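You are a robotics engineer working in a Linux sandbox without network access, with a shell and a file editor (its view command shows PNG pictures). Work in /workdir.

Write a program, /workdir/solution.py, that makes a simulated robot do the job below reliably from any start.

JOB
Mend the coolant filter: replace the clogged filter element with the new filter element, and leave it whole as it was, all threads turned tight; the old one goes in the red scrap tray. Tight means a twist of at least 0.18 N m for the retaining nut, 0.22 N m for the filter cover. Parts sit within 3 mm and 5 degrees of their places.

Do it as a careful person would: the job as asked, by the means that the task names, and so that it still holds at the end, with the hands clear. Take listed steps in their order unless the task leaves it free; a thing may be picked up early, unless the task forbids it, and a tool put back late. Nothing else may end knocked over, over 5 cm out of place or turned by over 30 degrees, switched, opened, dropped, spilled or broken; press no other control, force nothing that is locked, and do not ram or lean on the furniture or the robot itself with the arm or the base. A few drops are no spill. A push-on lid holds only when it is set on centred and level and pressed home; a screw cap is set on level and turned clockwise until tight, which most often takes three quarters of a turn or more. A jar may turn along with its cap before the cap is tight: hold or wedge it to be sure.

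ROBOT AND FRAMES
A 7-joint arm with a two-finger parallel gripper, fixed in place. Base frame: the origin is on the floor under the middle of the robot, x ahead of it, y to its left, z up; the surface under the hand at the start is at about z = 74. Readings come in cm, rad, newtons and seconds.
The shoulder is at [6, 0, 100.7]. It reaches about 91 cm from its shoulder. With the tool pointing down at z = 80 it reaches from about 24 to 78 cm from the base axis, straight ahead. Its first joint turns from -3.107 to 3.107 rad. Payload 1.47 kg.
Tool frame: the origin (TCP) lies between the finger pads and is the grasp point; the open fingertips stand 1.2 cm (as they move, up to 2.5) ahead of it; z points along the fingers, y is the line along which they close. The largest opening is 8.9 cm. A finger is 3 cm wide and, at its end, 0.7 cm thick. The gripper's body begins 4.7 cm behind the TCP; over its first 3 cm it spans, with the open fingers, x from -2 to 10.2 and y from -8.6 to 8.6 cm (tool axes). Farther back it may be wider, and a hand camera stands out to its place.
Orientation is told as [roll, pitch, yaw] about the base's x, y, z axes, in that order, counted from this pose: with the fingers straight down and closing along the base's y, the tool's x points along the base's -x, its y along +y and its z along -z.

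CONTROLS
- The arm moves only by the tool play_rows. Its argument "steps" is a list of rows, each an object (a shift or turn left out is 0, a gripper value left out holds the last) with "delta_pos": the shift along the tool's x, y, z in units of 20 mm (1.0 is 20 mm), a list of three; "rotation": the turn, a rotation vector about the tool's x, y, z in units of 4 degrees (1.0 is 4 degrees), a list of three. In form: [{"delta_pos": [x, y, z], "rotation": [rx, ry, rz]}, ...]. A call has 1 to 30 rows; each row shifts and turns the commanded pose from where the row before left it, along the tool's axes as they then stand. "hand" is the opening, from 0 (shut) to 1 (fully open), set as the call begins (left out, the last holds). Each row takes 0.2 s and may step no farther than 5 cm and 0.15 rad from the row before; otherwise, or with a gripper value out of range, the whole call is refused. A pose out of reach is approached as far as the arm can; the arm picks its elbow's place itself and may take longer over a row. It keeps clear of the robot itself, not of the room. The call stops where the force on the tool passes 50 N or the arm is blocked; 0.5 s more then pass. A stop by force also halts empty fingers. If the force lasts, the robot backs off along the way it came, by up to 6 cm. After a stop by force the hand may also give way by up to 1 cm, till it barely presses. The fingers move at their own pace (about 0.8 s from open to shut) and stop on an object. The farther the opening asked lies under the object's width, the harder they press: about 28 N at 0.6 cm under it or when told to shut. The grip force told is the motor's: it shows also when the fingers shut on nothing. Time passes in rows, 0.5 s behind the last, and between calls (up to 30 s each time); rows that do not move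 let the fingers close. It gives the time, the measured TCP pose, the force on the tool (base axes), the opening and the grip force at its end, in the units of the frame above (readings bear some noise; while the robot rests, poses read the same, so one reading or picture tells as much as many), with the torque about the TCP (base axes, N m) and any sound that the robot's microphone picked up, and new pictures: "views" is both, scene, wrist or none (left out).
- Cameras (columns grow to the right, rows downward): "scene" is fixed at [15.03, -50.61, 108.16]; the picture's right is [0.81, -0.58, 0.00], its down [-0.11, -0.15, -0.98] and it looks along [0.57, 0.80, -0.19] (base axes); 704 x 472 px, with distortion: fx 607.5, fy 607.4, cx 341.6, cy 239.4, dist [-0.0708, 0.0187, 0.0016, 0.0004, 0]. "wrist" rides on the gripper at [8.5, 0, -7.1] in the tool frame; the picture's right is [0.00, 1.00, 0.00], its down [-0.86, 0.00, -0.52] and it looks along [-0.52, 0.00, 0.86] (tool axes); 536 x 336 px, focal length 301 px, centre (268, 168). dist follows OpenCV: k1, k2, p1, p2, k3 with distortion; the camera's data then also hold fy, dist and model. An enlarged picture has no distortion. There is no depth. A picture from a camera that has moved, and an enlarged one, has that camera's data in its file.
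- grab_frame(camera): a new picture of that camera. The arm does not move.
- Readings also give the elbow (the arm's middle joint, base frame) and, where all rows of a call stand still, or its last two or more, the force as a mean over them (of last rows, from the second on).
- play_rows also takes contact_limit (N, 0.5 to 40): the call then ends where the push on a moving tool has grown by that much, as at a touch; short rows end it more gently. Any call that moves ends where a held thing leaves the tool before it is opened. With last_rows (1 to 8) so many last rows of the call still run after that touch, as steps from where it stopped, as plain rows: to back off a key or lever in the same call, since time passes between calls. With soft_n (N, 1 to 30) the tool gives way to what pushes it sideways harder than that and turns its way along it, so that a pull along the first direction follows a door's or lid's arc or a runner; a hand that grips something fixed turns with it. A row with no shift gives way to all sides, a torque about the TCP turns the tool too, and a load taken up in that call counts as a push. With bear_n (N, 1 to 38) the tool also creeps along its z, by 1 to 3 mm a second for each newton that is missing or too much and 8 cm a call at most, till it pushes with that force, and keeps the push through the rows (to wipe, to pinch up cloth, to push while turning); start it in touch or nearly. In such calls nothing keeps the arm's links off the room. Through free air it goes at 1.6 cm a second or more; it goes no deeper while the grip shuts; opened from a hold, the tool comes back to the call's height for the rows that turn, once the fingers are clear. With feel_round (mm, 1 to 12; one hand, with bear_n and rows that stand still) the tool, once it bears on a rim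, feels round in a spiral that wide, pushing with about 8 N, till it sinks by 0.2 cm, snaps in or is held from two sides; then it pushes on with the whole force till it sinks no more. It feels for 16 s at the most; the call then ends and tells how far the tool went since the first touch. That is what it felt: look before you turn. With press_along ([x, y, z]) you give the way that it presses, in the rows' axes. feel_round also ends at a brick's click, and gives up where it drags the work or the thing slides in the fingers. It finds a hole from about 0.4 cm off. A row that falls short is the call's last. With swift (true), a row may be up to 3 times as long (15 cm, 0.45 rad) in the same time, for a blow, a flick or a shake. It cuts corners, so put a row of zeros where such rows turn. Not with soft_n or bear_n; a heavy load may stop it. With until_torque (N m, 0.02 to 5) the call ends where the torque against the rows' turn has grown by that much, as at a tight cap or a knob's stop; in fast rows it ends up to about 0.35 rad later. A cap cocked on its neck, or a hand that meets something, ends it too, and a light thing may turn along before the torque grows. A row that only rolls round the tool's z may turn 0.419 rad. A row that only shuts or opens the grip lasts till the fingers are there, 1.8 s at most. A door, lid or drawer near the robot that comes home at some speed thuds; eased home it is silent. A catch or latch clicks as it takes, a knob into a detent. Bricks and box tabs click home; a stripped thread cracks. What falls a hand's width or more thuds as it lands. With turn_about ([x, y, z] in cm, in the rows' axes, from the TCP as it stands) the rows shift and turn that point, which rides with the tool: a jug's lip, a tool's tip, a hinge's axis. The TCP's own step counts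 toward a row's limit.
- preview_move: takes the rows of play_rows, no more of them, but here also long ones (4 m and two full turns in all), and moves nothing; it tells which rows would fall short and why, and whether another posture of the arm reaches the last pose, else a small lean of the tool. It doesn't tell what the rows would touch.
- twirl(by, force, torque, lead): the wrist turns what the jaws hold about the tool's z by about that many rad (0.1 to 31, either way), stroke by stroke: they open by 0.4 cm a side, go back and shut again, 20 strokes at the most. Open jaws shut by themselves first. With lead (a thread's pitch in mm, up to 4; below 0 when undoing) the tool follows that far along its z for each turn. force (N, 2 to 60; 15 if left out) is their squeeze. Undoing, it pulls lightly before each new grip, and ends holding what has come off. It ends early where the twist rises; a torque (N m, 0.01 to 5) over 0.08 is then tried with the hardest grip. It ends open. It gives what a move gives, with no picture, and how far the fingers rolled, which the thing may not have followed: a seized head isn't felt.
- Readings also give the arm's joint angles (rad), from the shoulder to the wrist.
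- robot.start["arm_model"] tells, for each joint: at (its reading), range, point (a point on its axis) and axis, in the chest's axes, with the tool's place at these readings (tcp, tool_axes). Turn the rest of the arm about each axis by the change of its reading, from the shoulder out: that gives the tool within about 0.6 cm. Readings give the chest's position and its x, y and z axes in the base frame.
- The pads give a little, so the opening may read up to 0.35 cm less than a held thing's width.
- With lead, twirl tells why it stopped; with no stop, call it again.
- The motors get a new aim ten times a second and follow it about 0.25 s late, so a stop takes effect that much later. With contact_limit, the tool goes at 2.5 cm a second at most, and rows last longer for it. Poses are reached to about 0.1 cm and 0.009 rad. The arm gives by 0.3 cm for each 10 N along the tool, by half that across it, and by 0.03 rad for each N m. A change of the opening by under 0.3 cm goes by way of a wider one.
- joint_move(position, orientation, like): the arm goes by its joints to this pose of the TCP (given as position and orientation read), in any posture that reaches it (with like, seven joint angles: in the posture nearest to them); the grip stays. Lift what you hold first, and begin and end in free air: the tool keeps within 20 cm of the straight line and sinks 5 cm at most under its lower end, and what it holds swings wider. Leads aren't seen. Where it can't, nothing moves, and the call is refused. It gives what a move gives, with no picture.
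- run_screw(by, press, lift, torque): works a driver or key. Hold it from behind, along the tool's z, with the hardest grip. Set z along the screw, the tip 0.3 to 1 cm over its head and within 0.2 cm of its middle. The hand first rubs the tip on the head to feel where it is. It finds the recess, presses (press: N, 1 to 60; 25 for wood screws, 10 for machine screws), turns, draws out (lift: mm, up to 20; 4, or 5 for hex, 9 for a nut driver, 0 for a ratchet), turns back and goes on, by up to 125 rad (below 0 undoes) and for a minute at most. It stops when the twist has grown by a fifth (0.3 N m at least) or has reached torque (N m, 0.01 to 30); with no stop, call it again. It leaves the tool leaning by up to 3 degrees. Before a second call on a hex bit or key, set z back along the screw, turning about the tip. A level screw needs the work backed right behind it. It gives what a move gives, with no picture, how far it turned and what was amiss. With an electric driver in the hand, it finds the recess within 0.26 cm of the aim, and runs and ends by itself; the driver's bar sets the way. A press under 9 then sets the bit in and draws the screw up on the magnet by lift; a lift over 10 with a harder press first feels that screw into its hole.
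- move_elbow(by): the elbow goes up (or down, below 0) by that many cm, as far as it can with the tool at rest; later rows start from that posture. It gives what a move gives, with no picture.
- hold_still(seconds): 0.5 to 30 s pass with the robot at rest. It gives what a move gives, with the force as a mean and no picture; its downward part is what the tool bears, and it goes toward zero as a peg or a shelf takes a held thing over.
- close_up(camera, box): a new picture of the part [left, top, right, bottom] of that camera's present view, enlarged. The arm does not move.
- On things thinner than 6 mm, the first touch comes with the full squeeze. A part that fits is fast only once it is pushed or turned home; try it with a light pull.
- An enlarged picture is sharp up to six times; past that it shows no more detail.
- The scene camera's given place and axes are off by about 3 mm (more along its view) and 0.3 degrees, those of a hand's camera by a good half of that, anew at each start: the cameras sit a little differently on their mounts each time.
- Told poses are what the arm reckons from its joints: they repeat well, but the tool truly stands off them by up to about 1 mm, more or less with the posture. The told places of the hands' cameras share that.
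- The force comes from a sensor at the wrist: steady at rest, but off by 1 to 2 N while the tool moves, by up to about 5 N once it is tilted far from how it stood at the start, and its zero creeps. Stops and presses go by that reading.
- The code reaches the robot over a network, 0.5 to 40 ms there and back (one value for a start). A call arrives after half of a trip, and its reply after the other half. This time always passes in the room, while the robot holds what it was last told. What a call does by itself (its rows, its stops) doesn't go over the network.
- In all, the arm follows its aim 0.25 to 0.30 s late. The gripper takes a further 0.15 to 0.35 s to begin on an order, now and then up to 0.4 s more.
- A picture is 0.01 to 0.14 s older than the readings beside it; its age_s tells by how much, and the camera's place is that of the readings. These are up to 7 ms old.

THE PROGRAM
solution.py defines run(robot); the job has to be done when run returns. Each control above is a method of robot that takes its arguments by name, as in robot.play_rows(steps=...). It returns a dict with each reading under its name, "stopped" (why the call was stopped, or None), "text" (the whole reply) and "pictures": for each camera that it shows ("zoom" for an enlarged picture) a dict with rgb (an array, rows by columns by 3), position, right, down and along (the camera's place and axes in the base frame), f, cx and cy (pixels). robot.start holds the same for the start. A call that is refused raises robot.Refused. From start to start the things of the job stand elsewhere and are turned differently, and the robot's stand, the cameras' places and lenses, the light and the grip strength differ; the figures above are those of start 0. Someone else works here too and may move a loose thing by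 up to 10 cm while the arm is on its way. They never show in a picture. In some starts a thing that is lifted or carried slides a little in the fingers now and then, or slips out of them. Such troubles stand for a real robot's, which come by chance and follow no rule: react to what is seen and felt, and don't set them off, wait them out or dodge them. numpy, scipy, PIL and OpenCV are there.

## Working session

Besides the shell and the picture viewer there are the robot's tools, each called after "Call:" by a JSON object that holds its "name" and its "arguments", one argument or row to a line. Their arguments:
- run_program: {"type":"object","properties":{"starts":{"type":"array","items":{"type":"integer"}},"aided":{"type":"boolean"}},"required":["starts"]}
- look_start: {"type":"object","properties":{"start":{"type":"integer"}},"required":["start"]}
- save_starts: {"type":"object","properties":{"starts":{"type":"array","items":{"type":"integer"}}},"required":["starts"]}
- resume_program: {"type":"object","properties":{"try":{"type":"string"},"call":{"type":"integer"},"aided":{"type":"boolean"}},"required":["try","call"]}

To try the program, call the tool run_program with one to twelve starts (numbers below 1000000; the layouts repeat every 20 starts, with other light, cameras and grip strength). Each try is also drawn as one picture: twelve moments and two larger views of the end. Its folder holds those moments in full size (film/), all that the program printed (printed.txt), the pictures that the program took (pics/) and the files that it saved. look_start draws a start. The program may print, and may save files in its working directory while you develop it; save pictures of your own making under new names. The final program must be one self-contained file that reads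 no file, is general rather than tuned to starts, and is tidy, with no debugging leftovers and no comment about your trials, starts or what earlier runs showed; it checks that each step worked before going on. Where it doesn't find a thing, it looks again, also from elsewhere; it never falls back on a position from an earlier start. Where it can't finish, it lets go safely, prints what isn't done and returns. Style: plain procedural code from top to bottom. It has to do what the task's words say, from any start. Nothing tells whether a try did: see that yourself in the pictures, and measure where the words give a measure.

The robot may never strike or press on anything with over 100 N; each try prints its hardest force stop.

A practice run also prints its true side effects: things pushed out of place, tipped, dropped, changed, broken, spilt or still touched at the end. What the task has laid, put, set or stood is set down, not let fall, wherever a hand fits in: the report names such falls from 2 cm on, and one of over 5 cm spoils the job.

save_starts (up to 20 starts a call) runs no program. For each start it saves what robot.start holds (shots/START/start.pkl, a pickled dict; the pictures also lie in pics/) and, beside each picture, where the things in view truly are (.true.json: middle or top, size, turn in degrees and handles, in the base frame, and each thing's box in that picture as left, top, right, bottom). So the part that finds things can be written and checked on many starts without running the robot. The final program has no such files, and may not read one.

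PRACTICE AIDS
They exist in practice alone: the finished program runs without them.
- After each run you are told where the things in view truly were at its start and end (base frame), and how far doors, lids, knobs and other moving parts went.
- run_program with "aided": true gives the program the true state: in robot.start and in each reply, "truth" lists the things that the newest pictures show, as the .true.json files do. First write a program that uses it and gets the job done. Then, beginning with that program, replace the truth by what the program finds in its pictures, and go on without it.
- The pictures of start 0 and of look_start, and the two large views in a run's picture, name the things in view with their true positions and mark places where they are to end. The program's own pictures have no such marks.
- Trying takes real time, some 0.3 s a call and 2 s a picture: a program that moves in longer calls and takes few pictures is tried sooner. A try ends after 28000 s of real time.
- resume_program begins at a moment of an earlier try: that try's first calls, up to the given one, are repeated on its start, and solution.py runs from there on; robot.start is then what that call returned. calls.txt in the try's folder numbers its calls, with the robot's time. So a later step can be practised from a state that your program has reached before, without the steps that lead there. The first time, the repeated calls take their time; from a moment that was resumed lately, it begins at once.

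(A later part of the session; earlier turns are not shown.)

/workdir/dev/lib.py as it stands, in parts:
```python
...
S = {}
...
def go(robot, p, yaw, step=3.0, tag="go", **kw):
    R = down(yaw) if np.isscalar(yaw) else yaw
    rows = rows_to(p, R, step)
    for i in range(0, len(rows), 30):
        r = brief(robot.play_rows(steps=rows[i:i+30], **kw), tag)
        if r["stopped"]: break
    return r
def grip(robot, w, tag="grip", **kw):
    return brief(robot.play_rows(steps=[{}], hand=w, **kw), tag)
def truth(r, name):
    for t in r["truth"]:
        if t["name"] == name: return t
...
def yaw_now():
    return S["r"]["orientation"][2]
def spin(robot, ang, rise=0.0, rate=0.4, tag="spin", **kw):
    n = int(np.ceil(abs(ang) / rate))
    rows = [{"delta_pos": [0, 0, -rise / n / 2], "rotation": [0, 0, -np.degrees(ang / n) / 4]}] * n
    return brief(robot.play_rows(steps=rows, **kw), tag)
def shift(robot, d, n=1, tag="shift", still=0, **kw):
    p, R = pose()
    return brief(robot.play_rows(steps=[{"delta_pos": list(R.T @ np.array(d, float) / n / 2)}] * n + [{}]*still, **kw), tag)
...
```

Call:
{"name": "resume_program", "arguments": {
  "try": "009_start0",
  "call": 215,
  "aided": true
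}}

```text
start 0: the program ran to its end; ended at 393 s after 50 calls; force stops 0; side effects: none; picture: runs/010_start0/film.png
truly, at the start (base frame, cm): filter element middle [67.7, -5.9, 77.6], turned -109.0 degrees; retaining nut middle [62.0, 5.0, 86.1], turned -90.0 degrees; filter cover middle [62.0, 5.0, 83.5], turned -90.0 degrees; clogged filter element middle [62.0, 5.0, 81.6], turned -90.0 degrees; red scrap tray top [63.0, 33.0, 74.4], turned -90.0 degrees
truly, at the end (base frame, cm): filter element middle [62.0, 5.0, 81.6], turned -108.0 degrees; retaining nut middle [62.0, 5.0, 86.1], turned 101.0 degrees; filter cover middle [45.9, 20.0, 79.5], turned -28.0 degrees; clogged filter element middle [63.0, 32.9, 78.0], turned -85.0 degrees; red scrap tray top [63.0, 33.0, 74.4], turned -90.0 degrees; leaflet middle [91.2, 7.8, 87.3], turned -92.0 degrees; scrap tray middle [63.0, 33.0, 75.7], turned -90.0 degrees
007 0.727 F -1.2 0.8 -0.1 T 0.03 0.05 0.01 op 2.68 27.7  
0 0.679 0.04 [-3.4, 1.4, 0.6] 2.68 None [] None
1 0.63 0.03 [-3.4, 1.2, 0.3] 2.68 None [] None
2 0.581 0.04 [-4.3, 1.1, 0.1] 2.68 160.0 [] None
3 0.532 0.03 [-3.2, 1.4, 0.3] 2.68 None [] None
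4 0.478 0.04 [-3.2, 1.5, 0.7] 2.68 None [] None
5 0.431 0.03 [-3.7, 1.5, 0.7] 2.68 152.0 [] None
6 0.377 0.04 [-4.1, 1.3, 0.4] 2.68 None [] None
7 0.33 0.04 [-4.3, 1.2, 0.0] 2.68 None [] None
8 0.276 0.04 [-4.1, 1.3, -0.2] 2.68 143.0 [] None
9 0.23 0.02 [-3.5, 1.4, 0.7] 2.68 None [] None
10 0.18 0.02 [-3.6, 1.4, 0.0] 2.68 None [] None
11 0.134 0.02 [-4.3, 1.2, -0.1] 2.68 135.0 [] None
12 0.08 0.03 [-4.0, 1.8, 0.0] 2.68 None [] None
13 0.032 0.02 [-2.7, 1.6, 0.0] 2.68 None [] None
14 -0.017 0.03 [-4.0, 1.6, 0.3] 2.68 126.0 [] None
15 -0.068 0.02 [-3.6, 1.7, 0.0] 2.68 None [] None
16 -0.122 0.03 [-3.2, 1.4, 0.2] 2.68 None [] None
17 -0.169 0.02 [-3.0, 1.5, 0.2] 2.68 118.0 [] None
18 -0.223 0.03 [-2.9, 1.6, 0.2] 2.68 None [] None
19 -0.271 0.03 [-3.5, 1.2, 0.2] 2.68 None [] None
20 -0.317 0.04 [-1.1, 2.8, -0.1] 2.68 110.0 [] None
21 -0.37 0.04 [-0.3, 3.3, 0.1] 2.68 None [] None
22 -0.415 0.03 [-0.4, 3.3, 0.0] 2.68 None [] None
23 -0.466 0.02 [-1.1, 3.3, 0.0] 2.68 101.0 [] None
shift 367.4 61.97 4.94 93.21 o -0.004 0.0 -0.474 F -0.1 0.4 0.1 T -0.06 -0.03 0.01 op 4.01 0.0  
dn 370.5 61.92 4.93 93.1 o 0.012 -0.002 -2.969 F -0.5 0.3 0.0 T -0.05 -0.06 0.0 op 4.01 0.0  
  back 372.4 61.99 4.99 93.06 o -0.005 -0.002 -0.469 F -0.2 0.8 0.1 T -0.13 -0.04 0.0 op 4.01 0.1  
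dn 375.6 61.96 4.97 92.9 o 0.005 -0.005 -2.978 F -0.1 0.5 0.0 T -0.08 -0.02 0.0 op 4.01 0.1  
  back 377.5 62.0 4.94 92.97 o -0.004 -0.004 -0.47 F -0.7 0.3 0.1 T -0.04 -0.09 -0.01 op 4.01 0.0  
dn 379.5 61.97 4.93 92.88 o 0.007 0.0 -2.976 F -0.2 0.4 0.0 T -0.06 -0.02 -0.01 op 4.01 0.0  
  back 381.5 62.01 4.92 92.88 o -0.003 -0.004 -0.471 F 0.1 0.2 -0.2 T -0.04 0.02 0.01 op 4.01 0.0  
dn 383.5 61.99 4.95 92.77 o 0.007 -0.003 -2.976 F -0.4 0.3 -0.3 T -0.05 -0.06 0.01 op 4.01 0.0  
  back 385.4 61.97 4.99 92.85 o -0.006 -0.005 -0.467 F -0.3 0.6 0.1 T -0.09 -0.04 0.01 op 4.01 0.1  
dn 387.4 61.96 4.95 92.52 o 0.006 -0.003 -2.974 F -0.3 0.1 0.2 T -0.02 -0.04 0.0 op 4.01 0.1  
  back 389.3 61.99 4.98 92.58 o -0.005 -0.007 -0.471 F -0.1 0.2 0.2 T -0.02 -0.02 0.0 op 4.01 0.1  
dn 391.2 62.02 4.94 92.24 o 0.007 0.0 -2.976 F 0.2 0.0 0.1 T -0.01 0.01 0.0 op 4.01 0.1  
  back 393.2 61.96 4.99 92.26 o -0.01 -0.005 -0.47 F -0.1 0.1 0.1 T -0.02 -0.02 0.01 op 4.01 0.1
```

```bash
cd /workdir; head -3 runs/010_start0/printed.txt; sed -n '205,222p' runs/010_start0/calls.txt;  sed -n '205,215p' runs/009_start0/calls.txt
```

```text
go 345.7 61.98 4.94 88.22 o -0.007 0.005 0.728 F 0.0 0.2 0.4 T -0.03 0.0 0.01 op 4.01 0.1  
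grip 347.1 61.94 4.97 88.22 o -0.005 0.007 0.727 F -1.2 0.8 -0.1 T 0.03 0.05 0.01 op 2.68 27.7  
0 0.679 0.04 [-3.4, 1.4, 0.6] 2.68 None [] None
205 329.9 s play_rows
206 331.8 s play_rows
207 335.0 s play_rows
208 336.5 s play_rows
209 337.8 s play_rows
210 337.9 s grab_frame
211 338.6 s play_rows
212 339.3 s play_rows
213 340.1 s play_rows
214 340.8 s play_rows
215 341.6 s play_rows
216 342.9 s play_rows
217 345.0 s play_rows
218 345.7 s play_rows
219 347.1 s play_rows
220 347.8 s play_rows
221 348.6 s play_rows
222 349.3 s play_rows
205 328.8 s play_rows
206 330.0 s play_rows
207 333.1 s play_rows
208 334.5 s play_rows
209 338.1 s play_rows
210 338.1 s grab_frame
211 338.9 s play_rows
212 339.6 s play_rows
213 340.4 s play_rows
214 341.1 s play_rows
215 341.9 s play_rows
```

```bash
cd /workdir; cat > dev/e1.py <<'EOF'
def run(robot):
    S["r"] = robot.start; 
    grip(robot, 0.45,tag="")
    shift(robot,[0,0,3],n=2)
    robot.joint_move(position=[62,5,92],orientation=[0,0,3.1])
    S["r"]=robot.play_rows(steps=[{}])
    for rate,rise in ((0.2,-0.2),(0.2,-0.2)):
        spin(robot,-2.5,rise=rise,rate=rate,tag="dn",until_torque=0.15)
        spin(robot,2.5,tag="  back")
    spin(robot,2.4,tag="  back")
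    go(robot,[62,5,88.2],yaw_now())
    go(robot,[62,5,88.2],yaw_now())
    grip(robot, 0)
    step=0.25
    for j in range(45):
        r=spin(robot,-step,tag="")
        if r["ft_torque"][2]>0.08: step=0.05
        t=truth(robot.grab_frame(camera="wrist"),"retaining nut") if j%3==2 else None
        print(j, r["orientation"][2], r["ft_torque"][2], r["force"], r["opening"], t and t["yaw"], [r[k] for k in r if "sound" in k], r["stopped"])
EOF
cat dev/lib.py dev/e1.py > solution.py
```

```text
(no output)
```

Call:
{"name": "resume_program", "arguments": {
  "try": "009_start0",
  "call": 215,
  "aided": true
}}

```text
start 0: the program ran to its end; ended at 395 s after 72 calls; force stops 0; side effects: filter nut is still touched; picture: runs/011_start0/film.png
truly, at the start (base frame, cm): filter element middle [67.7, -5.9, 77.6], turned -109.0 degrees; retaining nut middle [62.0, 5.0, 86.1], turned -90.0 degrees; filter cover middle [62.0, 5.0, 83.5], turned -90.0 degrees; clogged filter element middle [62.0, 5.0, 81.6], turned -90.0 degrees; red scrap tray top [63.0, 33.0, 74.4], turned -90.0 degrees
truly, at the end (base frame, cm): filter element middle [62.0, 5.0, 81.6], turned -108.0 degrees; retaining nut middle [62.0, 5.0, 86.1], turned 15.0 degrees; filter cover middle [45.9, 20.0, 79.5], turned -28.0 degrees; clogged filter element middle [63.0, 32.9, 78.0], turned -85.0 degrees; red scrap tray top [63.0, 33.0, 74.4], turned -90.0 degrees; leaflet middle [91.2, 7.8, 87.3], turned -92.0 degrees; scrap tray middle [63.0, 33.0, 75.7], turned -90.0 degrees
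.07 -0.07 0.0 op 4.01 0.0  
go 359.7 62.03 5.06 88.21 o -0.002 0.004 -0.783 F 0.2 0.0 0.1 T 0.0 0.03 0.0 op 4.01 0.1  
go 360.5 61.96 4.95 88.24 o -0.002 0.002 -0.783 F -0.4 0.0 0.1 T 0.0 -0.06 0.0 op 4.01 0.1  
grip 361.6 62.02 5.02 88.25 o 0.0 0.002 -0.783 F 2.2 1.5 -0.2 T 0.02 -0.08 -0.01 op 2.68 27.2  
0 -1.03 0.03 [1.9, 1.7, 0.3] 2.68 None [] None
1 -1.281 0.03 [2.3, 1.8, 0.0] 2.68 None [] None
2 -1.536 0.04 [-0.2, 0.8, 0.4] 2.68 41.0 [] None
3 -1.784 0.08 [-0.5, 0.1, 0.1] 2.6 None [] None
4 -2.023 0.34 [0.4, 0.3, 0.2] 2.6 None [] None
5 -2.068 0.4 [-0.6, 0.5, 0.2] 2.64 18.0 [] None
6 -2.12 0.41 [0.4, 0.1, 0.3] 2.64 None [] None
7 -2.176 0.34 [-0.7, 0.6, 0.1] 2.68 None [] None
8 -2.225 0.3 [-0.3, 0.2, 0.3] 2.68 17.0 [] None
9 -2.274 0.28 [-0.8, 0.6, 0.2] 2.68 None [] None
10 -2.33 0.2 [0.0, 0.2, 0.2] 2.68 None [] None
11 -2.379 0.21 [-0.1, 0.1, 0.0] 2.68 17.0 [] None
12 -2.432 0.16 [-0.4, 0.1, 0.2] 2.68 None [] None
13 -2.482 0.13 [-0.6, 0.0, 0.2] 2.64 None [] None
14 -2.533 0.04 [-0.6, 0.5, 0.3] 2.64 17.0 [] None
15 -2.573 0.22 [-1.9, 0.9, 1.0] 2.6 None [] None
16 -2.623 0.36 [-0.2, 0.4, 0.1] 2.64 None [] None
17 -2.669 0.41 [0.2, -0.2, 0.2] 2.64 16.0 [] None
18 -2.719 0.33 [-0.3, 0.3, 0.1] 2.68 None [] None
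19 -2.772 0.29 [-0.2, 0.3, -0.1] 2.68 None [] None
20 -2.826 0.26 [-0.2, 0.0, 0.1] 2.68 16.0 [] None
21 -2.873 0.23 [0.2, -0.3, 0.3] 2.68 None [] None
22 -2.93 0.16 [-3.1, 1.0, 0.8] 2.68 None [] None
23 -2.972 0.16 [-1.4, 2.7, 0.0] 2.68 16.0 [] None
24 -3.031 0.1 [-2.5, 2.2, 0.4] 2.64 None [] None
25 -3.077 0.06 [-1.7, 2.0, 0.1] 2.64 None [] None
26 -3.124 0.24 [-0.1, 2.7, 0.1] 2.6 16.0 [] None
27 3.114 0.4 [-1.4, 2.5, -0.1] 2.64 None [] None
28 3.06 0.32 [-2.5, 2.1, 0.9] 2.64 None [] None
29 3.012 0.29 [-1.6, 1.9, 0.1] 2.68 16.0 [] None
30 2.962 0.28 [-2.2, 3.1, 0.1] 2.68 None [] None
31 2.909 0.25 [-0.3, 3.9, 0.0] 2.68 None [] None
32 2.857 0.22 [-0.5, 2.9, 0.6] 2.68 16.0 [] None
33 2.807 0.17 [1.3, 3.0, 0.2] 2.68 None [] None
34 2.756 0.12 [-1.3, 3.6, 0.4] 2.68 None [] None
35 2.706 0.07 [-0.2, 3.6, 0.0] 2.64 15.0 [] None
36 2.653 0.1 [0.6, 3.5, 0.2] 2.6 None [] None
37 2.611 0.31 [-0.3, 3.2, 0.0] 2.6 None [] None
38 2.567 0.32 [0.3, 3.0, 0.2] 2.64 15.0 [] None
39 2.51 0.34 [1.6, 2.6, 0.1] 2.68 None [] None
40 2.466 0.32 [1.0, 3.5, 0.1] 2.68 None [] None
41 2.412 0.27 [1.5, 3.2, 0.1] 2.68 15.0 [] None
42 2.361 0.25 [1.0, 3.1, 0.1] 2.68 None [] None
43 2.307 0.2 [1.6, 3.4, -0.1] 2.68 None [] None
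44 2.255 0.16 [1.7, 3.0, 0.1] 2.68 15.0 [] None
```

```bash
cd /workdir; head -24 runs/011_start0/printed.txt
```

```text
shift 343.8 62.02 4.95 92.5 o 0.0 0.001 -1.43 F -0.5 0.2 -0.1 T -0.03 -0.06 0.01 op 4.01 0.0  
dn 350.0 62.0 5.04 91.72 o -0.002 -0.001 0.597 F 0.1 0.4 0.0 T -0.07 0.01 0.01 op 4.01 0.1  
  back 351.9 62.01 4.98 91.69 o 0.004 0.0 3.098 F -0.1 -0.2 0.3 T 0.02 -0.01 0.0 op 4.01 0.1  
dn 355.1 62.0 5.01 91.47 o -0.002 -0.003 0.599 F -0.2 0.7 -0.1 T -0.11 -0.02 0.0 op 4.01 0.0  
  back 357.0 62.02 5.0 91.46 o 0.005 0.0 3.107 F -0.3 0.2 -0.1 T -0.03 -0.04 0.0 op 4.01 0.2  
  back 358.8 61.98 4.99 91.44 o 0.002 -0.004 -0.78 F -0.4 0.5 -0.3 T -0.07 -0.07 0.0 op 4.01 0.0  
go 359.7 62.03 5.06 88.21 o -0.002 0.004 -0.783 F 0.2 0.0 0.1 T 0.0 0.03 0.0 op 4.01 0.1  
go 360.5 61.96 4.95 88.24 o -0.002 0.002 -0.783 F -0.4 0.0 0.1 T 0.0 -0.06 0.0 op 4.01 0.1  
grip 361.6 62.02 5.02 88.25 o 0.0 0.002 -0.783 F 2.2 1.5 -0.2 T 0.02 -0.08 -0.01 op 2.68 27.2  
0 -1.03 0.03 [1.9, 1.7, 0.3] 2.68 None [] None
1 -1.281 0.03 [2.3, 1.8, 0.0] 2.68 None [] None
2 -1.536 0.04 [-0.2, 0.8, 0.4] 2.68 41.0 [] None
3 -1.784 0.08 [-0.5, 0.1, 0.1] 2.6 None [] None
4 -2.023 0.34 [0.4, 0.3, 0.2] 2.6 None [] None
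5 -2.068 0.4 [-0.6, 0.5, 0.2] 2.64 18.0 [] None
6 -2.12 0.41 [0.4, 0.1, 0.3] 2.64 None [] None
7 -2.176 0.34 [-0.7, 0.6, 0.1] 2.68 None [] None
8 -2.225 0.3 [-0.3, 0.2, 0.3] 2.68 17.0 [] None
9 -2.274 0.28 [-0.8, 0.6, 0.2] 2.68 None [] None
10 -2.33 0.2 [0.0, 0.2, 0.2] 2.68 None [] None
11 -2.379 0.21 [-0.1, 0.1, 0.0] 2.68 17.0 [] None
12 -2.432 0.16 [-0.4, 0.1, 0.2] 2.68 None [] None
13 -2.482 0.13 [-0.6, 0.0, 0.2] 2.64 None [] None
14 -2.533 0.04 [-0.6, 0.5, 0.3] 2.64 17.0 [] None
```

```bash
cd /workdir; python3 -c "
import pickle
for i in range(20):
    d=pickle.load(open(f'shots/{i}/start.pkl','rb')); print(i,d['joint angles'])
" | awk '{printf "%s  ", $0; if (NR%2==0) print ""}'; sed -n '150,158p' runs/008_start0/calls.txt
cat > dev/lib2.py <<'EOF'
import numpy as np
from scipy.spatial.transform import Rotation as Rot
DOWN = np.diag([-1.0, 1.0, -1.0])
S = {}
def measured():
    r = S["r"]
    return np.array(r["position"], float), Rot.from_euler("xyz", r["orientation"]).as_matrix() @ DOWN
def begin(robot):
    S["robot"] = robot; S["r"] = robot.start
    S["p"], S["R"] = measured()
def down(yaw): return Rot.from_euler("z", yaw).as_matrix() @ DOWN
def log(tag):
    r = S["r"]
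    ex=[(k,r[k]) for k in r if not k.startswith("stopped") and k not in ("mean force","joints allow a turn about the tool's z of","time","position","orientation","force","ft_torque","opening","gripper_force","joint angles","elbow","chest position","chest axes","text","pictures","truth")]
    print(tag, r["time"],*r["position"],"o",*r["orientation"],"F",*r["force"],"T",*r["ft_torque"],"op",r["opening"],(r["stopped"] or "")[:50], ex or "")
def play(poses, still=0, **kw):
    rows = []; p, R = S["p"], S["R"]
    for q, Q in poses:
        d = np.round(R.T @ (q - p), 2); rv = np.round(Rot.from_matrix(R.T @ Q).as_rotvec(), 3)
        rows.append({"delta_pos": (d / 2).tolist(), "rotation": (np.degrees(rv) / 4).tolist()})
        p = p + R @ d; R = R @ Rot.from_rotvec(rv).as_matrix()
    r = S["r"] = S["robot"].play_rows(steps=rows + [{}] * still, **kw)
    S["p"], S["R"] = p, R
    if r["stopped"] or "soft_n" in kw or "bear_n" in kw:
        S["p"], S["R"] = measured()
    return r
def move(p=None, turn=0.0, step=3.0, rate=None, **kw):
    p0, R0 = S["p"], S["R"]; p = p0 if p is None else np.array(p, float)
    d = np.linalg.norm(p - p0)
    rate = rate or (0.4 if d < 0.4 else 0.14)
    n = int(max(1, np.ceil(d / step), np.ceil(abs(turn) / rate)))
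    poses = [(p0 + (p - p0) * k / n, Rot.from_euler("z", turn * k / n).as_matrix() @ R0) for k in range(1, n + 1)]
    for i in range(0, n, 28):
        r = play(poses[i:i + 28], **kw)
        if r["stopped"]: break
    return r
def by(dx, dy, dz, **kw): return move(S["p"] + [dx, dy, dz], **kw)
def hand(cm, **kw): return play([], still=1, hand=cm / 8.9, **kw)
def level():
    R = S["R"]; yaw = np.arctan2(-R[1, 0], -R[0, 0])
    return play([(S["p"], down(yaw))])
def settle(p):
    for _ in range(3):
        S["p"], S["R"] = measured()
        R = S["R"]; yaw = np.arctan2(-R[1, 0], -R[0, 0])
        if np.linalg.norm(S["p"] - p) < 0.06 and R[2,2] < -np.cos(0.005): break
        play([(np.array(p, float), down(yaw))]) if np.linalg.norm(S["p"] - p) < 4 else move(p)
def truth(name, cam="wrist"):
    for t in S["robot"].grab_frame(camera=cam)["truth"]:
        if t["name"] == name: return t["centre"], t["yaw"], t["tilt"]
EOF
cat > dev/e1.py <<'EOF'
def run(robot):
    begin(robot); log("start")
    print(truth("filter element"))
    for off,kw in (((0.15,0),dict(soft_n=1)),((0,0.2),dict(soft_n=1)),((-0.3,0),dict(soft_n=1)),((0.2,0.2),dict(bear_n=8,soft_n=1)),((0,-0.3),dict(bear_n=8,feel_round=4))):
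        print("==",off,kw)
        settle(np.array([62+off[0],5+off[1],94.6]))
        move([S["p"][0],S["p"][1],90],step=0.5,contact_limit=4); log("touch")
        if "bear_n" in kw: play([],still=12,**kw)
        else: by(0,0,-1.2,step=0.1,contact_limit=15,**kw)
        log("push"); print(truth("filter element"))
        if S["p"][2]<91.3:
            move([S["p"][0],S["p"][1],84.6],step=0.5,contact_limit=6,soft_n=1); log("home"); print(truth("filter element"))
        move([S["p"][0],S["p"][1],94.6],step=1)
EOF
cat dev/lib2.py dev/e1.py > solution.py
```

```text
0 [-0.86, -0.234, 0.529, 2.014, 0.12, 1.332, 2.77]  1 [0.859, -0.162, -0.333, 1.805, -0.052, 1.489, -2.609]  
2 [-1.651, -0.988, 0.82, 2.019, 0.689, 1.848, 2.246]  3 [1.236, -0.949, -0.819, 2.189, -0.641, 1.688, -2.548]  
4 [-1.595, -0.771, 0.855, 1.911, 0.565, 1.765, 2.356]  5 [1.346, -0.937, -0.724, 2.1, -0.581, 1.794, -2.424]  
6 [-0.826, -0.229, 0.532, 1.908, 0.115, 1.431, 2.819]  7 [-0.74, -0.199, 0.178, 1.824, 0.035, 1.515, 2.574]  
8 [1.422, -0.986, -0.801, 2.089, -0.663, 1.799, -2.414]  9 [0.661, 0.051, 0.066, 1.443, -0.003, 1.648, -2.414]  
10 [1.417, -0.939, -0.784, 2.026, -0.63, 1.827, -2.44]  11 [-0.698, -0.232, 0.14, 1.936, 0.033, 1.436, 2.574]  
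12 [0.888, -0.152, 0.005, 1.681, 0.0, 1.611, -2.25]  13 [1.196, -0.773, -0.579, 2.04, -0.4, 1.772, -2.466]  
14 [0.813, -0.227, -0.169, 1.946, -0.038, 1.419, -2.491]  15 [0.826, -0.155, 0.012, 1.669, 0.002, 1.627, -2.306]  
16 [1.211, -0.923, -0.902, 2.15, -0.679, 1.655, -2.649]  17 [1.431, -0.682, -0.691, 1.908, -0.422, 1.773, -2.374]  
18 [1.178, -0.602, -0.559, 2.173, -0.305, 1.499, -2.417]  19 [0.74, -0.054, 0.005, 1.559, 0.0, 1.639, -2.398]  
150 215.9 s play_rows
151 217.5 s play_rows
152 219.0 s play_rows
153 220.9 s play_rows
154 223.1 s play_rows
155 224.8 s play_rows
156 225.5 s play_rows
157 227.7 s play_rows
158 227.7 s grab_frame
```

Call:
{"name": "resume_program", "arguments": {
  "try": "008_start0",
  "call": 156,
  "aided": true
}}

```text
start 0: the program ran to its end; ended at 292 s after 46 calls; force stops 0; side effects: filter new is still touched; picture: runs/012_start0/film.png
truly, at the start (base frame, cm): filter element middle [67.7, -5.9, 77.6], turned -109.0 degrees; retaining nut middle [62.0, 5.0, 86.1], turned -90.0 degrees; filter cover middle [62.0, 5.0, 83.5], turned -90.0 degrees; clogged filter element middle [62.0, 5.0, 81.6], turned -90.0 degrees; red scrap tray top [63.0, 33.0, 74.4], turned -90.0 degrees
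truly, at the end (base frame, cm): filter element middle [62.0, 4.9, 91.0], turned -109.0 degrees; retaining nut middle [46.0, -0.1, 74.9], turned 105.0 degrees; filter cover middle [45.9, 20.0, 79.5], turned -28.0 degrees; clogged filter element middle [63.0, 32.9, 78.0], turned -90.0 degrees; red scrap tray top [63.0, 33.0, 74.4], turned -90.0 degrees; leaflet middle [91.2, 7.8, 87.3], turned -92.0 degrees; scrap tray middle [63.0, 33.0, 75.7], turned -90.0 degrees
-0.0001, -1.0]]})]
([62.2, 5.0, 91.4], -109.0, 0)
== (0.15, 0) {'soft_n': 1}
touch 229.4 62.08 4.9 92.05 o 0.002 0.0 0.494 F -0.8 0.3 0.2 T -0.03 0.03 0.0 op 3.88 stopped in row 8: the force on the tool changed by 
push 232.5 61.97 4.97 90.83 o 0.003 0.003 0.494 F 0.1 0.2 -0.6 T -0.03 0.02 0.0 op 3.88  
([62.1, 5.0, 87.2], -109.0, 0)
home 235.8 61.95 4.96 85.22 o 0.003 0.003 0.494 F -0.6 0.1 0.5 T 0.0 -0.03 0.0 op 3.88 stopped in row 13: the force on the tool changed b 
([62.0, 5.0, 81.6], -109.0, 0)
== (0, 0.2) {'soft_n': 1}
touch 242.8 61.96 5.1 92.05 o -0.002 -0.007 0.496 F -0.7 0.0 1.4 T -0.15 0.04 -0.01 op 3.88 stopped in row 8: the force on the tool changed by 
push 246.0 61.9 4.99 90.78 o 0.005 0.002 0.494 F -0.3 -0.2 -0.2 T -0.08 -0.05 0.0 op 3.88  
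([62.0, 5.1, 87.2], -109.0, 0)
home 249.2 61.93 5.01 85.23 o 0.005 0.002 0.494 F -0.8 0.0 1.0 T 0.0 -0.04 0.0 op 3.88 stopped in row 13: the force on the tool changed b 
([62.0, 5.1, 81.6], -109.0, 0)
== (-0.3, 0) {'soft_n': 1}
touch 256.5 61.83 4.97 90.85 o -0.003 -0.006 0.494 F 1.2 0.3 0.2 T -0.07 -0.12 -0.01 op 3.88 stopped in row 10: the force on the tool changed b 
push 259.7 61.79 4.97 89.71 o -0.003 -0.007 0.492 F 2.3 -0.1 0.1 T -0.05 -0.13 0.0 op 3.88  
([61.9, 5.0, 86.1], -109.0, 0)
home 262.5 61.84 5.0 85.22 o 0.002 -0.004 0.492 F 0.8 0.2 0.9 T -0.03 0.02 0.0 op 3.88 stopped in row 11: the force on the tool changed b 
([61.9, 5.0, 81.6], -109.0, 0)
== (0.2, 0.2) {'bear_n': 8, 'soft_n': 1}
touch 269.4 62.21 5.15 92.15 o -0.002 0.004 0.492 F -0.9 0.1 -0.2 T -0.08 -0.01 0.0 op 3.88 stopped in row 8: the force on the tool changed by 
push 272.3 61.97 5.09 89.43 o 0.002 0.012 0.491 F 0.8 -1.7 0.4 T -0.13 -0.11 0.0 op 3.88  
([62.0, 5.1, 85.8], -109.0, 1)
home 274.9 61.93 5.04 85.24 o 0.0 0.004 0.49 F -0.1 -1.0 0.8 T -0.04 -0.15 0.0 op 3.88 stopped in row 10: the force on the tool changed b 
([62.0, 5.1, 81.6], -109.0, 1)
== (0, -0.3) {'bear_n': 8, 'feel_round': 4}
touch 281.8 62.01 4.86 92.03 o 0.003 0.003 0.49 F -0.4 1.6 0.1 T 0.07 0.0 0.0 op 3.88 stopped in row 8: the force on the tool changed by 
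push 288.3 61.92 4.98 85.25 o -0.004 0.002 0.49 F -0.4 0.7 0.9 T -0.02 -0.07 0.01 op 3.88 stopped in row 12: it sank and bears again, or is  [('the tool went since the first touch', [-0.1, 0.13, -6.75])]
([62.0, 5.0, 81.6], -109.0, 1)
home 289.4 61.91 4.98 85.25 o -0.002 0.002 0.49 F -0.3 0.4 0.5 T 0.01 0.01 0.01 op 3.88 stopped in row 2: the force on the tool changed by 
([62.0, 5.0, 81.6], -109.0, 1)
```

```bash
cd /workdir; head -4 runs/012_start0/printed.txt
```

```text
start 225.1 62.04 4.99 95.04 o 0.0 0.0 0.496 F 0.0 0.7 0.1 T -0.1 0.0 0.0 op 3.88  [('arm_model', {'at': [-0.86027, -0.2337, 0.52918, 2.01376, 0.1206, 1.33204, 2.76949], 'range': [[-3.05433, 3.05433], [-2.02458, 2.05949], [-3.05433, 3.05433], [-0.05236, 3.15905], [-3.05433, 3.05433], [-1.65806, 3.10669], [-3.05433, 3.05433]], 'point': [[6.0, 0.0, 0.0], [6.0, 0.0, 0.0], [1.58, 5.14, 28.5], [6.46, 3.53, 29.55], [39.5, -8.35, 28.93], [39.5, -8.35, 28.93], [46.58, -11.11, 19.23]], 'axis': [[0.0, 0.0, 1.0], [0.758, 0.6522, 0.0], [-0.151, 0.1755, 0.9728], [0.3341, 0.9353, -0.1169], [0.9053, -0.3529, -0.2365], [0.3632, 0.9317, -0.0001], [0.0, -0.0001, -1.0]], 'slides': [False, False, False, False, False, False, False], 'tcp': [46.58, -11.11, 4.25], 'tool_axes': [[-1.0, -0.0004, 0.0], [-0.0004, 1.0, 0.0], [0.0, -0.0001, -1.0]]})]
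([62.2, 5.0, 91.4], -109.0, 0)
== (0.15, 0) {'soft_n': 1}
touch 229.4 62.08 4.9 92.05 o 0.002 0.0 0.494 F -0.8 0.3 0.2 T -0.03 0.03 0.0 op 3.88 stopped in row 8: the force on the tool changed by 
```

```bash
cd /workdir; sed -i 's/k not in ("mean force"/k not in ("arm_model","mean force"/' dev/lib2.py; cat > dev/a1.py <<'EOF'
import json
SNAPS=[]
def wrap(a): return (a+np.pi)%(2*np.pi)-np.pi
def j7(): return S["r"]["joint angles"][6]
def heading(): return np.arctan2(S["R"][1,0],S["R"][0,0])
def az(p): return np.arctan2(p[1],p[0]-6)
def turn_for(h,p):
    w=j7()+wrap(az(p)-az(S["p"]))
    t=wrap(h-heading())
    return t+(w-t-wrap(w-t)), wrap(w-t)
def snap(tag,cam="wrist"):
    r=S["robot"].grab_frame(camera=cam)
    pic=r["pictures"][cam]
    from PIL import Image
    n=len(SNAPS)
    Image.fromarray(pic["rgb"]).save(f"snap{n:02d}_{tag}.png")
    SNAPS.append(dict(tag=tag,file=f"snap{n:02d}_{tag}.png",cam={k:np.array(v).tolist() for k,v in pic.items() if k!="rgb"},truth=r["truth"],position=S["r"]["position"],orientation=S["r"]["orientation"],opening=S["r"]["opening"]))
    json.dump(SNAPS,open("snaps.json","w"))
    for t in r["truth"]:
        old=K.get(t["name"])
        K[t["name"]]=t
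    return {t["name"]:t for t in r["truth"]}
K={}
def where(n): return np.array(K[n].get("centre",K[n].get("top")),float)
def travel(p,h=None,z=100.0,**kw):
    p=np.array(p,float)
    z=max(z,p[2]) 
    if S["p"][2]<z-0.5:
        r=move([*S["p"][:2],z],**kw); kw.pop("hand",None)
        if r["stopped"]: log("STOP up"); return False
    t=0 if h is None else turn_for(h,p)[0]
    while abs(t)>1.5:
        tt=t-np.sign(t)*1.0
        r=move(turn=tt,**kw); t-=tt; kw.pop("hand",None)
        if r["stopped"]: log("STOP turn"); return False
    r=move([p[0],p[1],z],turn=t,step=4,**kw)
    if r["stopped"]: log("STOP over"); return False
    if z>p[2]:
        r=move(p)
        if r["stopped"]: log("STOP down"); return False
    return True
def best_heading(p,avoid):
    best=None
    for h in np.arange(-np.pi,np.pi,0.1):
        t,w=turn_for(h,p)
        if abs(w)>2.65: continue
        c=np.array(p[:2])+8.5*np.array([np.cos(h),np.sin(h)])
        clear=min([np.linalg.norm(c-a[:2]) for a in avoid]+[9])
        s=clear+2*np.cos(h-S["front"])-0.05*abs(t)
        if best is None or s>best[0]: best=(s,h)
    return best[1]
def inhand(n,tag):
    T=snap(tag); p,R=measured()
    if n in T: print(tag,"inhand",np.round(R.T@(where(n)-p),2),"tilt",T[n]["tilt"],"op",S["r"]["opening"])
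    else: print(tag,"not seen",S["r"]["opening"])
def others(*ns): return [where(n) for n in ns]
def unscrew(axis,z,width,pitch,turns):
    hand(width+1.6)
    move(turn=j7()-2.5)
    move([*axis,z],step=1.5,contact_limit=8); settle(np.array([*axis,z]))
    done=0
    for k in range(12):
        hand(0)
        if k==0: log("grip")
        r=move(S["p"]+[0,0,pitch*5/6.283],turn=5.0); done+=5
        if r["stopped"]: log("STOP stroke")
        if done>turns*6.283:
            z0=r["position"][2]
            r=by(0,0,0.4,still=1); 
            if r["position"][2]-z0>0.2: log(f"off after {done}"); return True
            by(0,0,-0.4)
        hand(width+1.4); move(turn=-5.0)
def set_down(p,width,h,n):
    if not travel([p[0],p[1],p[2]+2.0],h,z=S["p"][2]): return False
    inhand(n,"low")
    by(0,0,-3.0,step=0.2,contact_limit=3); log("set")
    hand(width+2.2); by(0,0,10,still=1); snap("left")
    return True
def pick(n,top,dz,width,avoid):
    for k in range(4):
        c=where(n); h=best_heading(c,avoid)
        travel([c[0],c[1],top+8],h,z=97,hand=min(1,(width+2.6)/8.9))
        play([],still=1); snap("hover")
        if np.linalg.norm(where(n)-c)>0.3: print("MOVED",n,c,where(n),K[n]["tilt"]); continue
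        r=move([c[0],c[1],top+dz],step=1,contact_limit=4); settle(np.array([c[0],c[1],top+dz])); snap("around")
        if np.linalg.norm(where(n)-c)>0.3: print("MOVED late",n,c,where(n),K[n]["tilt"]); continue
        hand(0); log("pick")
        return True
def screw(n,axis,zhover,zseat,width,pitch,turns,tq):
    p=np.array([*axis,zhover]); travel(p,z=S["p"][2]); move(turn=j7()+2.5); settle(p); inhand(n,"over")
    move([*axis,zseat-0.5],step=0.3,contact_limit=5,soft_n=1); log("touch"); print(truth(n))
    by(0,0,-0.15)
    done=0
    for k in range(12):
        near=done+5>turns*6.283-1
        r=move(S["p"]-[0,0,pitch*5/6.283],turn=-5.0,**(dict(rate=0.18,until_torque=0.18) if near else {})); done+=5
        if k==0:
            log("first"); by(0,0,0.45,still=1); log("pull"); by(0,0,-0.3)
        if r["stopped"]:
            log(f"stop {done}")
            L=[]
            for i in range(14):
                r=move(turn=-0.06); L.append(r["ft_torque"][2])
                if L[-1]>tq: break
            print(L,truth(n))
            if L[-1]>tq: break
        hand(width+1.4); move([*axis,S["p"][2]],turn=j7()+2.5,rate=0.4); hand(0)
    hand(width+2); by(0,0,9,still=1); snap("done")
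def run(robot):
    begin(robot)
    for t in robot.start["truth"]: K[t["name"]]=t
    snap("scene0","scene")
    F=where("filter cover"); axis=F[:2]
    S["front"]=np.radians(K["filter cover"]["yaw"]-90)
    u=np.array([np.cos(S["front"]),np.sin(S["front"])]); v=np.array([-u[1],u[0]])
    p=np.array([*(axis+15*u),113]); travel(p,best_heading(p,[]),z=113); play([],still=1); snap("survey")
    h=best_heading(F,[])
    travel([*axis,105],h); play([],still=1); snap("cal")
    travel([*axis,97],h,z=97); play([],still=1); snap("cal")
    t=np.sign(j7())*2.1
    for i in range(2): move(turn=t,still=1); snap("cal")
    hand(2.7); move([*axis,92.5]); by(0,0,-2,step=0.1,contact_limit=2); log("captouch"); by(0,0,3)
    N=where("filter element")
    spots=[axis+a*u+b*v for a,b in ((16,-14),(16,2),(16,18),(14,-28),(0,20),(0,34))]
    spots=[s for s in spots if np.linalg.norm(s-N[:2])>14]
    tray=where("red scrap tray")
    if unscrew(axis,88.7,5.9,0.2,3.0):
        by(0,0,11,step=1.5); inhand("filter cover","lifted")
        set_down([*spots[0],84.7],5.9,best_heading(np.array([*spots[0],0]),[F,N]),"filter cover")
    travel([*axis,95],z=97); play([],still=1); snap("nut_on")
    if unscrew(axis,88.2,2.7,0.125,6.0):
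        by(0,0,5,step=1.5); inhand("retaining nut","lifted")
        set_down([*spots[1],77.0],2.7,best_heading(np.array([*spots[1],0]),others("filter cover","filter element")+[F]),"retaining nut")
    pick("clogged filter element",85.2,0,4.0,[])
    by(0,0,12,step=1.5); inhand("clogged filter element","lifted")
    set_down([tray[0],tray[1],81.6],4.0,best_heading(tray,others("filter cover")),"clogged filter element")
    pick("filter element",81.2,0,4.0,others("filter cover")+[F])
    by(0,0,16,step=2); inhand("filter element","lifted")
    travel([*axis,95.5],z=97); settle(np.array([*axis,95.5])); inhand("filter element","over")
    move([*axis,90],step=0.2,contact_limit=12,soft_n=1); log("enter")
    move([*S["p"][:2],84.6],step=0.5,contact_limit=6,soft_n=1); log("home")
    hand(6); by(0,0,8,still=1); snap("new_on")
    pick("retaining nut",75.8,1.2,2.7,others("filter cover")+[F])
    by(0,0,16,step=2); inhand("retaining nut","lifted")
    screw("retaining nut",axis,91,88.2,2.7,0.125,6.0,0.28)
    pick("filter cover",85.0,-0.3,5.9,[F])
    by(0,0,16,step=2); inhand("filter cover","lifted")
    screw("filter cover",axis,99,88.7,5.9,0.2,3.0,0.4)
EOF
cat dev/lib2.py dev/a1.py > solution.py
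```

```text
(no output)
```

Call:
{"name": "run_program", "arguments": {
  "starts": [0,16],
  "aided": true
}}

```text
start 0: the program ran to its end; ended at 432 s after 269 calls; force stops 0; side effects: none; picture: runs/013_start0/film.png
truly, at the start (base frame, cm): filter element middle [67.7, -5.9, 77.6], turned -109.0 degrees; retaining nut middle [62.0, 5.0, 86.1], turned -90.0 degrees; filter cover middle [62.0, 5.0, 83.5], turned -90.0 degrees; clogged filter element middle [62.0, 5.0, 81.6], turned -90.0 degrees; red scrap tray top [63.0, 33.0, 74.4], turned -90.0 degrees
truly, at the end (base frame, cm): filter element middle [62.0, 5.1, 81.6], turned -111.0 degrees; filter cover middle [62.0, 5.0, 83.5], turned -25.0 degrees; clogged filter element middle [63.0, 33.0, 78.0], turned -90.0 degrees; red scrap tray top [63.0, 33.0, 74.4], turned -90.0 degrees; leaflet middle [91.2, 7.8, 87.3], turned -92.0 degrees; scrap tray middle [63.0, 33.0, 75.7], turned -90.0 degrees
0.8 T 0.01 0.0 0.0 op 2.68  
lifted inhand [0.03 0.02 2.15] tilt 0 op 2.68
STOP down 156.5 46.06 3.0 94.33 o 0.003 0.003 -0.002 F 0.3 -0.3 -0.4 T 0.01 0.04 0.0 op 0.0 stopped in row 1: the held thing left the tool; th 
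pick 167.8 61.97 4.98 85.22 o -0.001 0.004 -0.002 F -0.1 -0.1 0.1 T 0.0 0.0 0.0 op 4.01  
lifted inhand [ 0.02 -0.05  3.62] tilt 0 op 4.01
low inhand [0.02 0.   3.64] tilt 0 op 4.01
set 177.6 62.97 33.04 81.63 o -0.004 0.0 0.007 F -0.1 -0.2 0.5 T 0.04 0.01 0.0 op 4.01 stopped in row 12: the force on the tool changed b 
pick 194.8 67.67 -5.93 81.22 o 0.001 0.0 -0.183 F 0.0 -0.1 0.2 T -0.01 0.0 0.0 op 3.95  
lifted inhand [ 0.01 -0.01  3.56] tilt 0 op 3.95
over inhand [0.06 0.01 3.64] tilt 0 op 3.95
enter 207.8 62.01 5.03 90.03 o -0.005 0.004 -0.185 F -0.1 0.5 0.0 T -0.02 -0.02 0.0 op 3.95  
home 210.6 62.08 5.04 85.19 o -0.005 0.004 -0.185 F 0.0 -0.1 0.4 T -0.02 0.04 0.0 op 3.95 stopped in row 11: the force on the tool changed b 
pick 222.8 47.13 9.64 77.03 o -0.005 -0.003 -0.002 F -0.5 0.0 0.3 T 0.0 0.0 0.0 op 1.81  
lifted inhand [0.12 0.01 1.52] tilt 90 op 1.81
over inhand [0.1 0.  1.6] tilt 90 op 1.81
touch 232.2 62.03 5.14 89.52 o -0.005 -0.004 0.032 F -0.1 -0.2 0.5 T -0.01 -0.01 0.0 op 1.81 stopped in row 8: the force on the tool changed by 
([61.9, 5.1, 88.0], 2.0, 90)
first 236.2 62.05 5.07 89.55 o -0.006 -0.004 1.306 F -0.6 -0.4 5.2 T -0.07 0.01 0.0 op 1.81  
pull 237.1 62.01 5.11 89.71 o -0.005 -0.003 1.313 F 0.5 0.0 -0.8 T 0.0 0.08 -0.01 op 1.81  
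stop 60 346.4 62.01 5.03 88.37 o 0.0 -0.003 -0.817 F -0.7 -0.5 0.1 T 0.07 -0.05 -0.09 op 0.72 stopped in row 3: the torque grew by the amount as 
[0.26, 0.23, 0.19, 0.21, 0.17, 0.17, 0.14, 0.18, 0.24, 0.23, 0.22, 0.19, 0.16, 0.18] ([46.1, -50.7, 75.4], -25.0, 96)
pick 374.6 46.17 19.92 84.71 o 0.002 -0.002 0.007 F 0.2 0.3 0.3 T -0.08 0.03 0.0 op 5.87  
lifted inhand [-0.02 -0.04  5.22] tilt 0 op 5.87
over inhand [-0.07 -0.04  5.24] tilt 0 op 5.87
touch 390.4 61.95 5.03 89.33 o 0.002 0.0 -0.04 F -0.8 0.2 0.3 T -0.03 -0.01 0.05 op 5.87 stopped in row 7: the force on the tool changed by 
([62.0, 5.0, 84.1], -24.0, 0)
first 394.4 61.99 4.98 89.14 o 0.0 0.002 1.239 F 1.3 0.2 2.7 T -0.02 0.0 0.05 op 5.87  
pull 395.4 61.99 4.98 89.15 o 0.0 0.002 1.236 F 4.2 1.3 -3.9 T -0.07 -0.1 -0.02 op 5.87  
stop 20 425.9 61.99 5.04 88.72 o 0.002 0.002 2.288 F -0.3 0.2 0.1 T 0.0 0.03 -0.27 op 5.83 stopped in row 22: the torque grew by the amount a 
[0.29, 0.34, 0.4, 0.39, 1.41] ([62.0, 5.0, 83.5], -25.0, 0)

start 16: the program ran to its end; ended at 392 s after 250 calls; force stops 0; side effects: none; picture: runs/013_start16/film.png
truly, at the start (base frame, cm): filter element middle [48.5, -8.1, 77.6], turned -86.0 degrees; retaining nut middle [57.0, 0.0, 86.1], turned -90.0 degrees; filter cover middle [57.0, 0.0, 83.5], turned -90.0 degrees; clogged filter element middle [57.0, 0.0, 81.6], turned -90.0 degrees; red scrap tray top [58.0, 28.0, 74.4], turned -90.0 degrees; leaflet middle [78.1, -12.4, 87.3], turned -70.0 degrees
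truly, at the end (base frame, cm): filter element middle [57.0, 0.0, 81.6], turned -86.0 degrees; retaining nut middle [57.0, 0.0, 86.1], turned 24.0 degrees; filter cover middle [57.0, 0.0, 83.5], turned 1.0 degrees; clogged filter element middle [58.1, 28.0, 78.0], turned -90.0 degrees; red scrap tray top [58.0, 28.0, 74.4], turned -90.0 degrees; leaflet middle [78.1, -12.4, 87.3], turned -70.0 degrees; scrap tray middle [58.0, 28.0, 75.7], turned -90.0 degrees
o -0.002 0.0 -0.044 F 0.7 -0.6 -0.8 T 0.05 0.05 -0.02 op 2.7  
lifted inhand [0.07 0.02 2.15] tilt 0 op 2.7
low inhand [ 0.09 -0.04  2.18] tilt 1 op 2.7
set 161.5 42.94 28.0 77.05 o -0.002 0.002 -0.003 F 0.8 -0.4 0.2 T 0.11 0.05 -0.01 op 2.7 stopped in row 12: the force on the tool changed b 
pick 176.5 57.02 -0.01 85.16 o -0.004 0.004 0.005 F -0.1 -0.7 -0.6 T 0.1 0.05 -0.01 op 3.99  
lifted inhand [0.   0.05 3.58] tilt 0 op 3.99
low inhand [-0.02 -0.04  3.52] tilt 0 op 3.99
set 185.8 58.06 28.01 81.55 o -0.002 0.002 0.004 F 0.0 -0.7 0.3 T 0.08 0.04 0.0 op 3.99 stopped in row 14: the force on the tool changed b 
pick 203.3 48.51 -8.17 81.28 o 0.007 0.0 -0.188 F 0.4 -0.6 0.6 T 0.07 0.04 -0.01 op 3.84  
lifted inhand [ 0.07 -0.05  3.72] tilt 0 op 3.84
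over inhand [ 0.07 -0.02  3.65] tilt 1 op 3.84
enter 216.0 57.01 0.03 89.96 o -0.004 -0.002 -0.187 F 0.3 -0.8 0.0 T 0.12 0.05 0.0 op 3.84  
home 218.9 57.03 0.07 85.3 o -0.004 -0.002 -0.187 F 0.3 -0.7 0.6 T 0.13 0.06 0.01 op 3.84 stopped in row 11: the force on the tool changed b 
pick 235.3 42.88 27.98 76.94 o 0.001 0.007 -0.002 F 0.3 -0.7 -0.2 T 0.15 0.05 0.0 op 2.7  
lifted inhand [-0.06 -0.    2.04] tilt 0 op 2.7
over inhand [-0.08 -0.04  2.08] tilt 0 op 2.7
touch 246.6 56.99 0.04 88.89 o 0.0 0.003 0.0 F -0.8 -1.1 0.0 T 0.1 -0.05 0.0 op 2.7 stopped in row 9: the force on the tool changed by 
([57.0, 0.0, 86.8], 34.0, 0)
first 250.6 57.0 -0.02 88.8 o 0.0 0.002 1.276 F 0.0 -0.5 3.0 T 0.08 0.0 0.02 op 2.7  
pull 251.5 57.0 -0.02 88.8 o 0.0 0.0 1.277 F 4.0 0.0 -4.6 T 0.04 -0.12 -0.01 op 2.7  
stop 40 315.0 57.01 0.04 88.16 o -0.002 -0.002 2.883 F -0.2 -0.8 -0.2 T 0.07 0.0 -0.17 op 2.58 stopped in row 18: the torque grew by the amount a 
[0.18, 0.29] ([57.0, 0.0, 86.1], 24.0, 0)
pick 333.4 40.97 14.1 84.68 o 0.002 -0.005 0.012 F 0.8 -0.6 0.1 T 0.09 0.11 0.0 op 5.85  
lifted inhand [ 0.05 -0.01  5.2 ] tilt 0 op 5.85
over inhand [-0.03 -0.    5.15] tilt 0 op 5.85
touch 349.4 57.01 0.04 89.29 o 0.003 0.0 -0.035 F 1.0 -1.2 -1.2 T 0.55 0.02 -0.06 op 5.85 stopped in row 7: the force on the tool changed by 
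([57.0, 0.0, 84.1], 2.0, 0)
first 353.3 56.99 0.01 89.18 o 0.004 0.002 1.248 F -0.2 -1.0 2.5 T 0.14 0.02 0.04 op 5.85  
pull 354.3 56.99 0.01 89.18 o 0.002 0.002 1.248 F 3.7 -0.7 -5.4 T 0.11 -0.1 -0.04 op 5.85  
stop 20 384.5 56.99 -0.0 88.78 o 0.002 0.002 2.23 F 1.1 1.2 1.2 T 0.13 0.02 -0.26 op 5.89 stopped in row 22: the torque grew by the amount a 
[0.27, 0.32, 0.35, 0.38, 0.39, 1.03] ([57.0, 0.0, 83.5], 1.0, 0)
```

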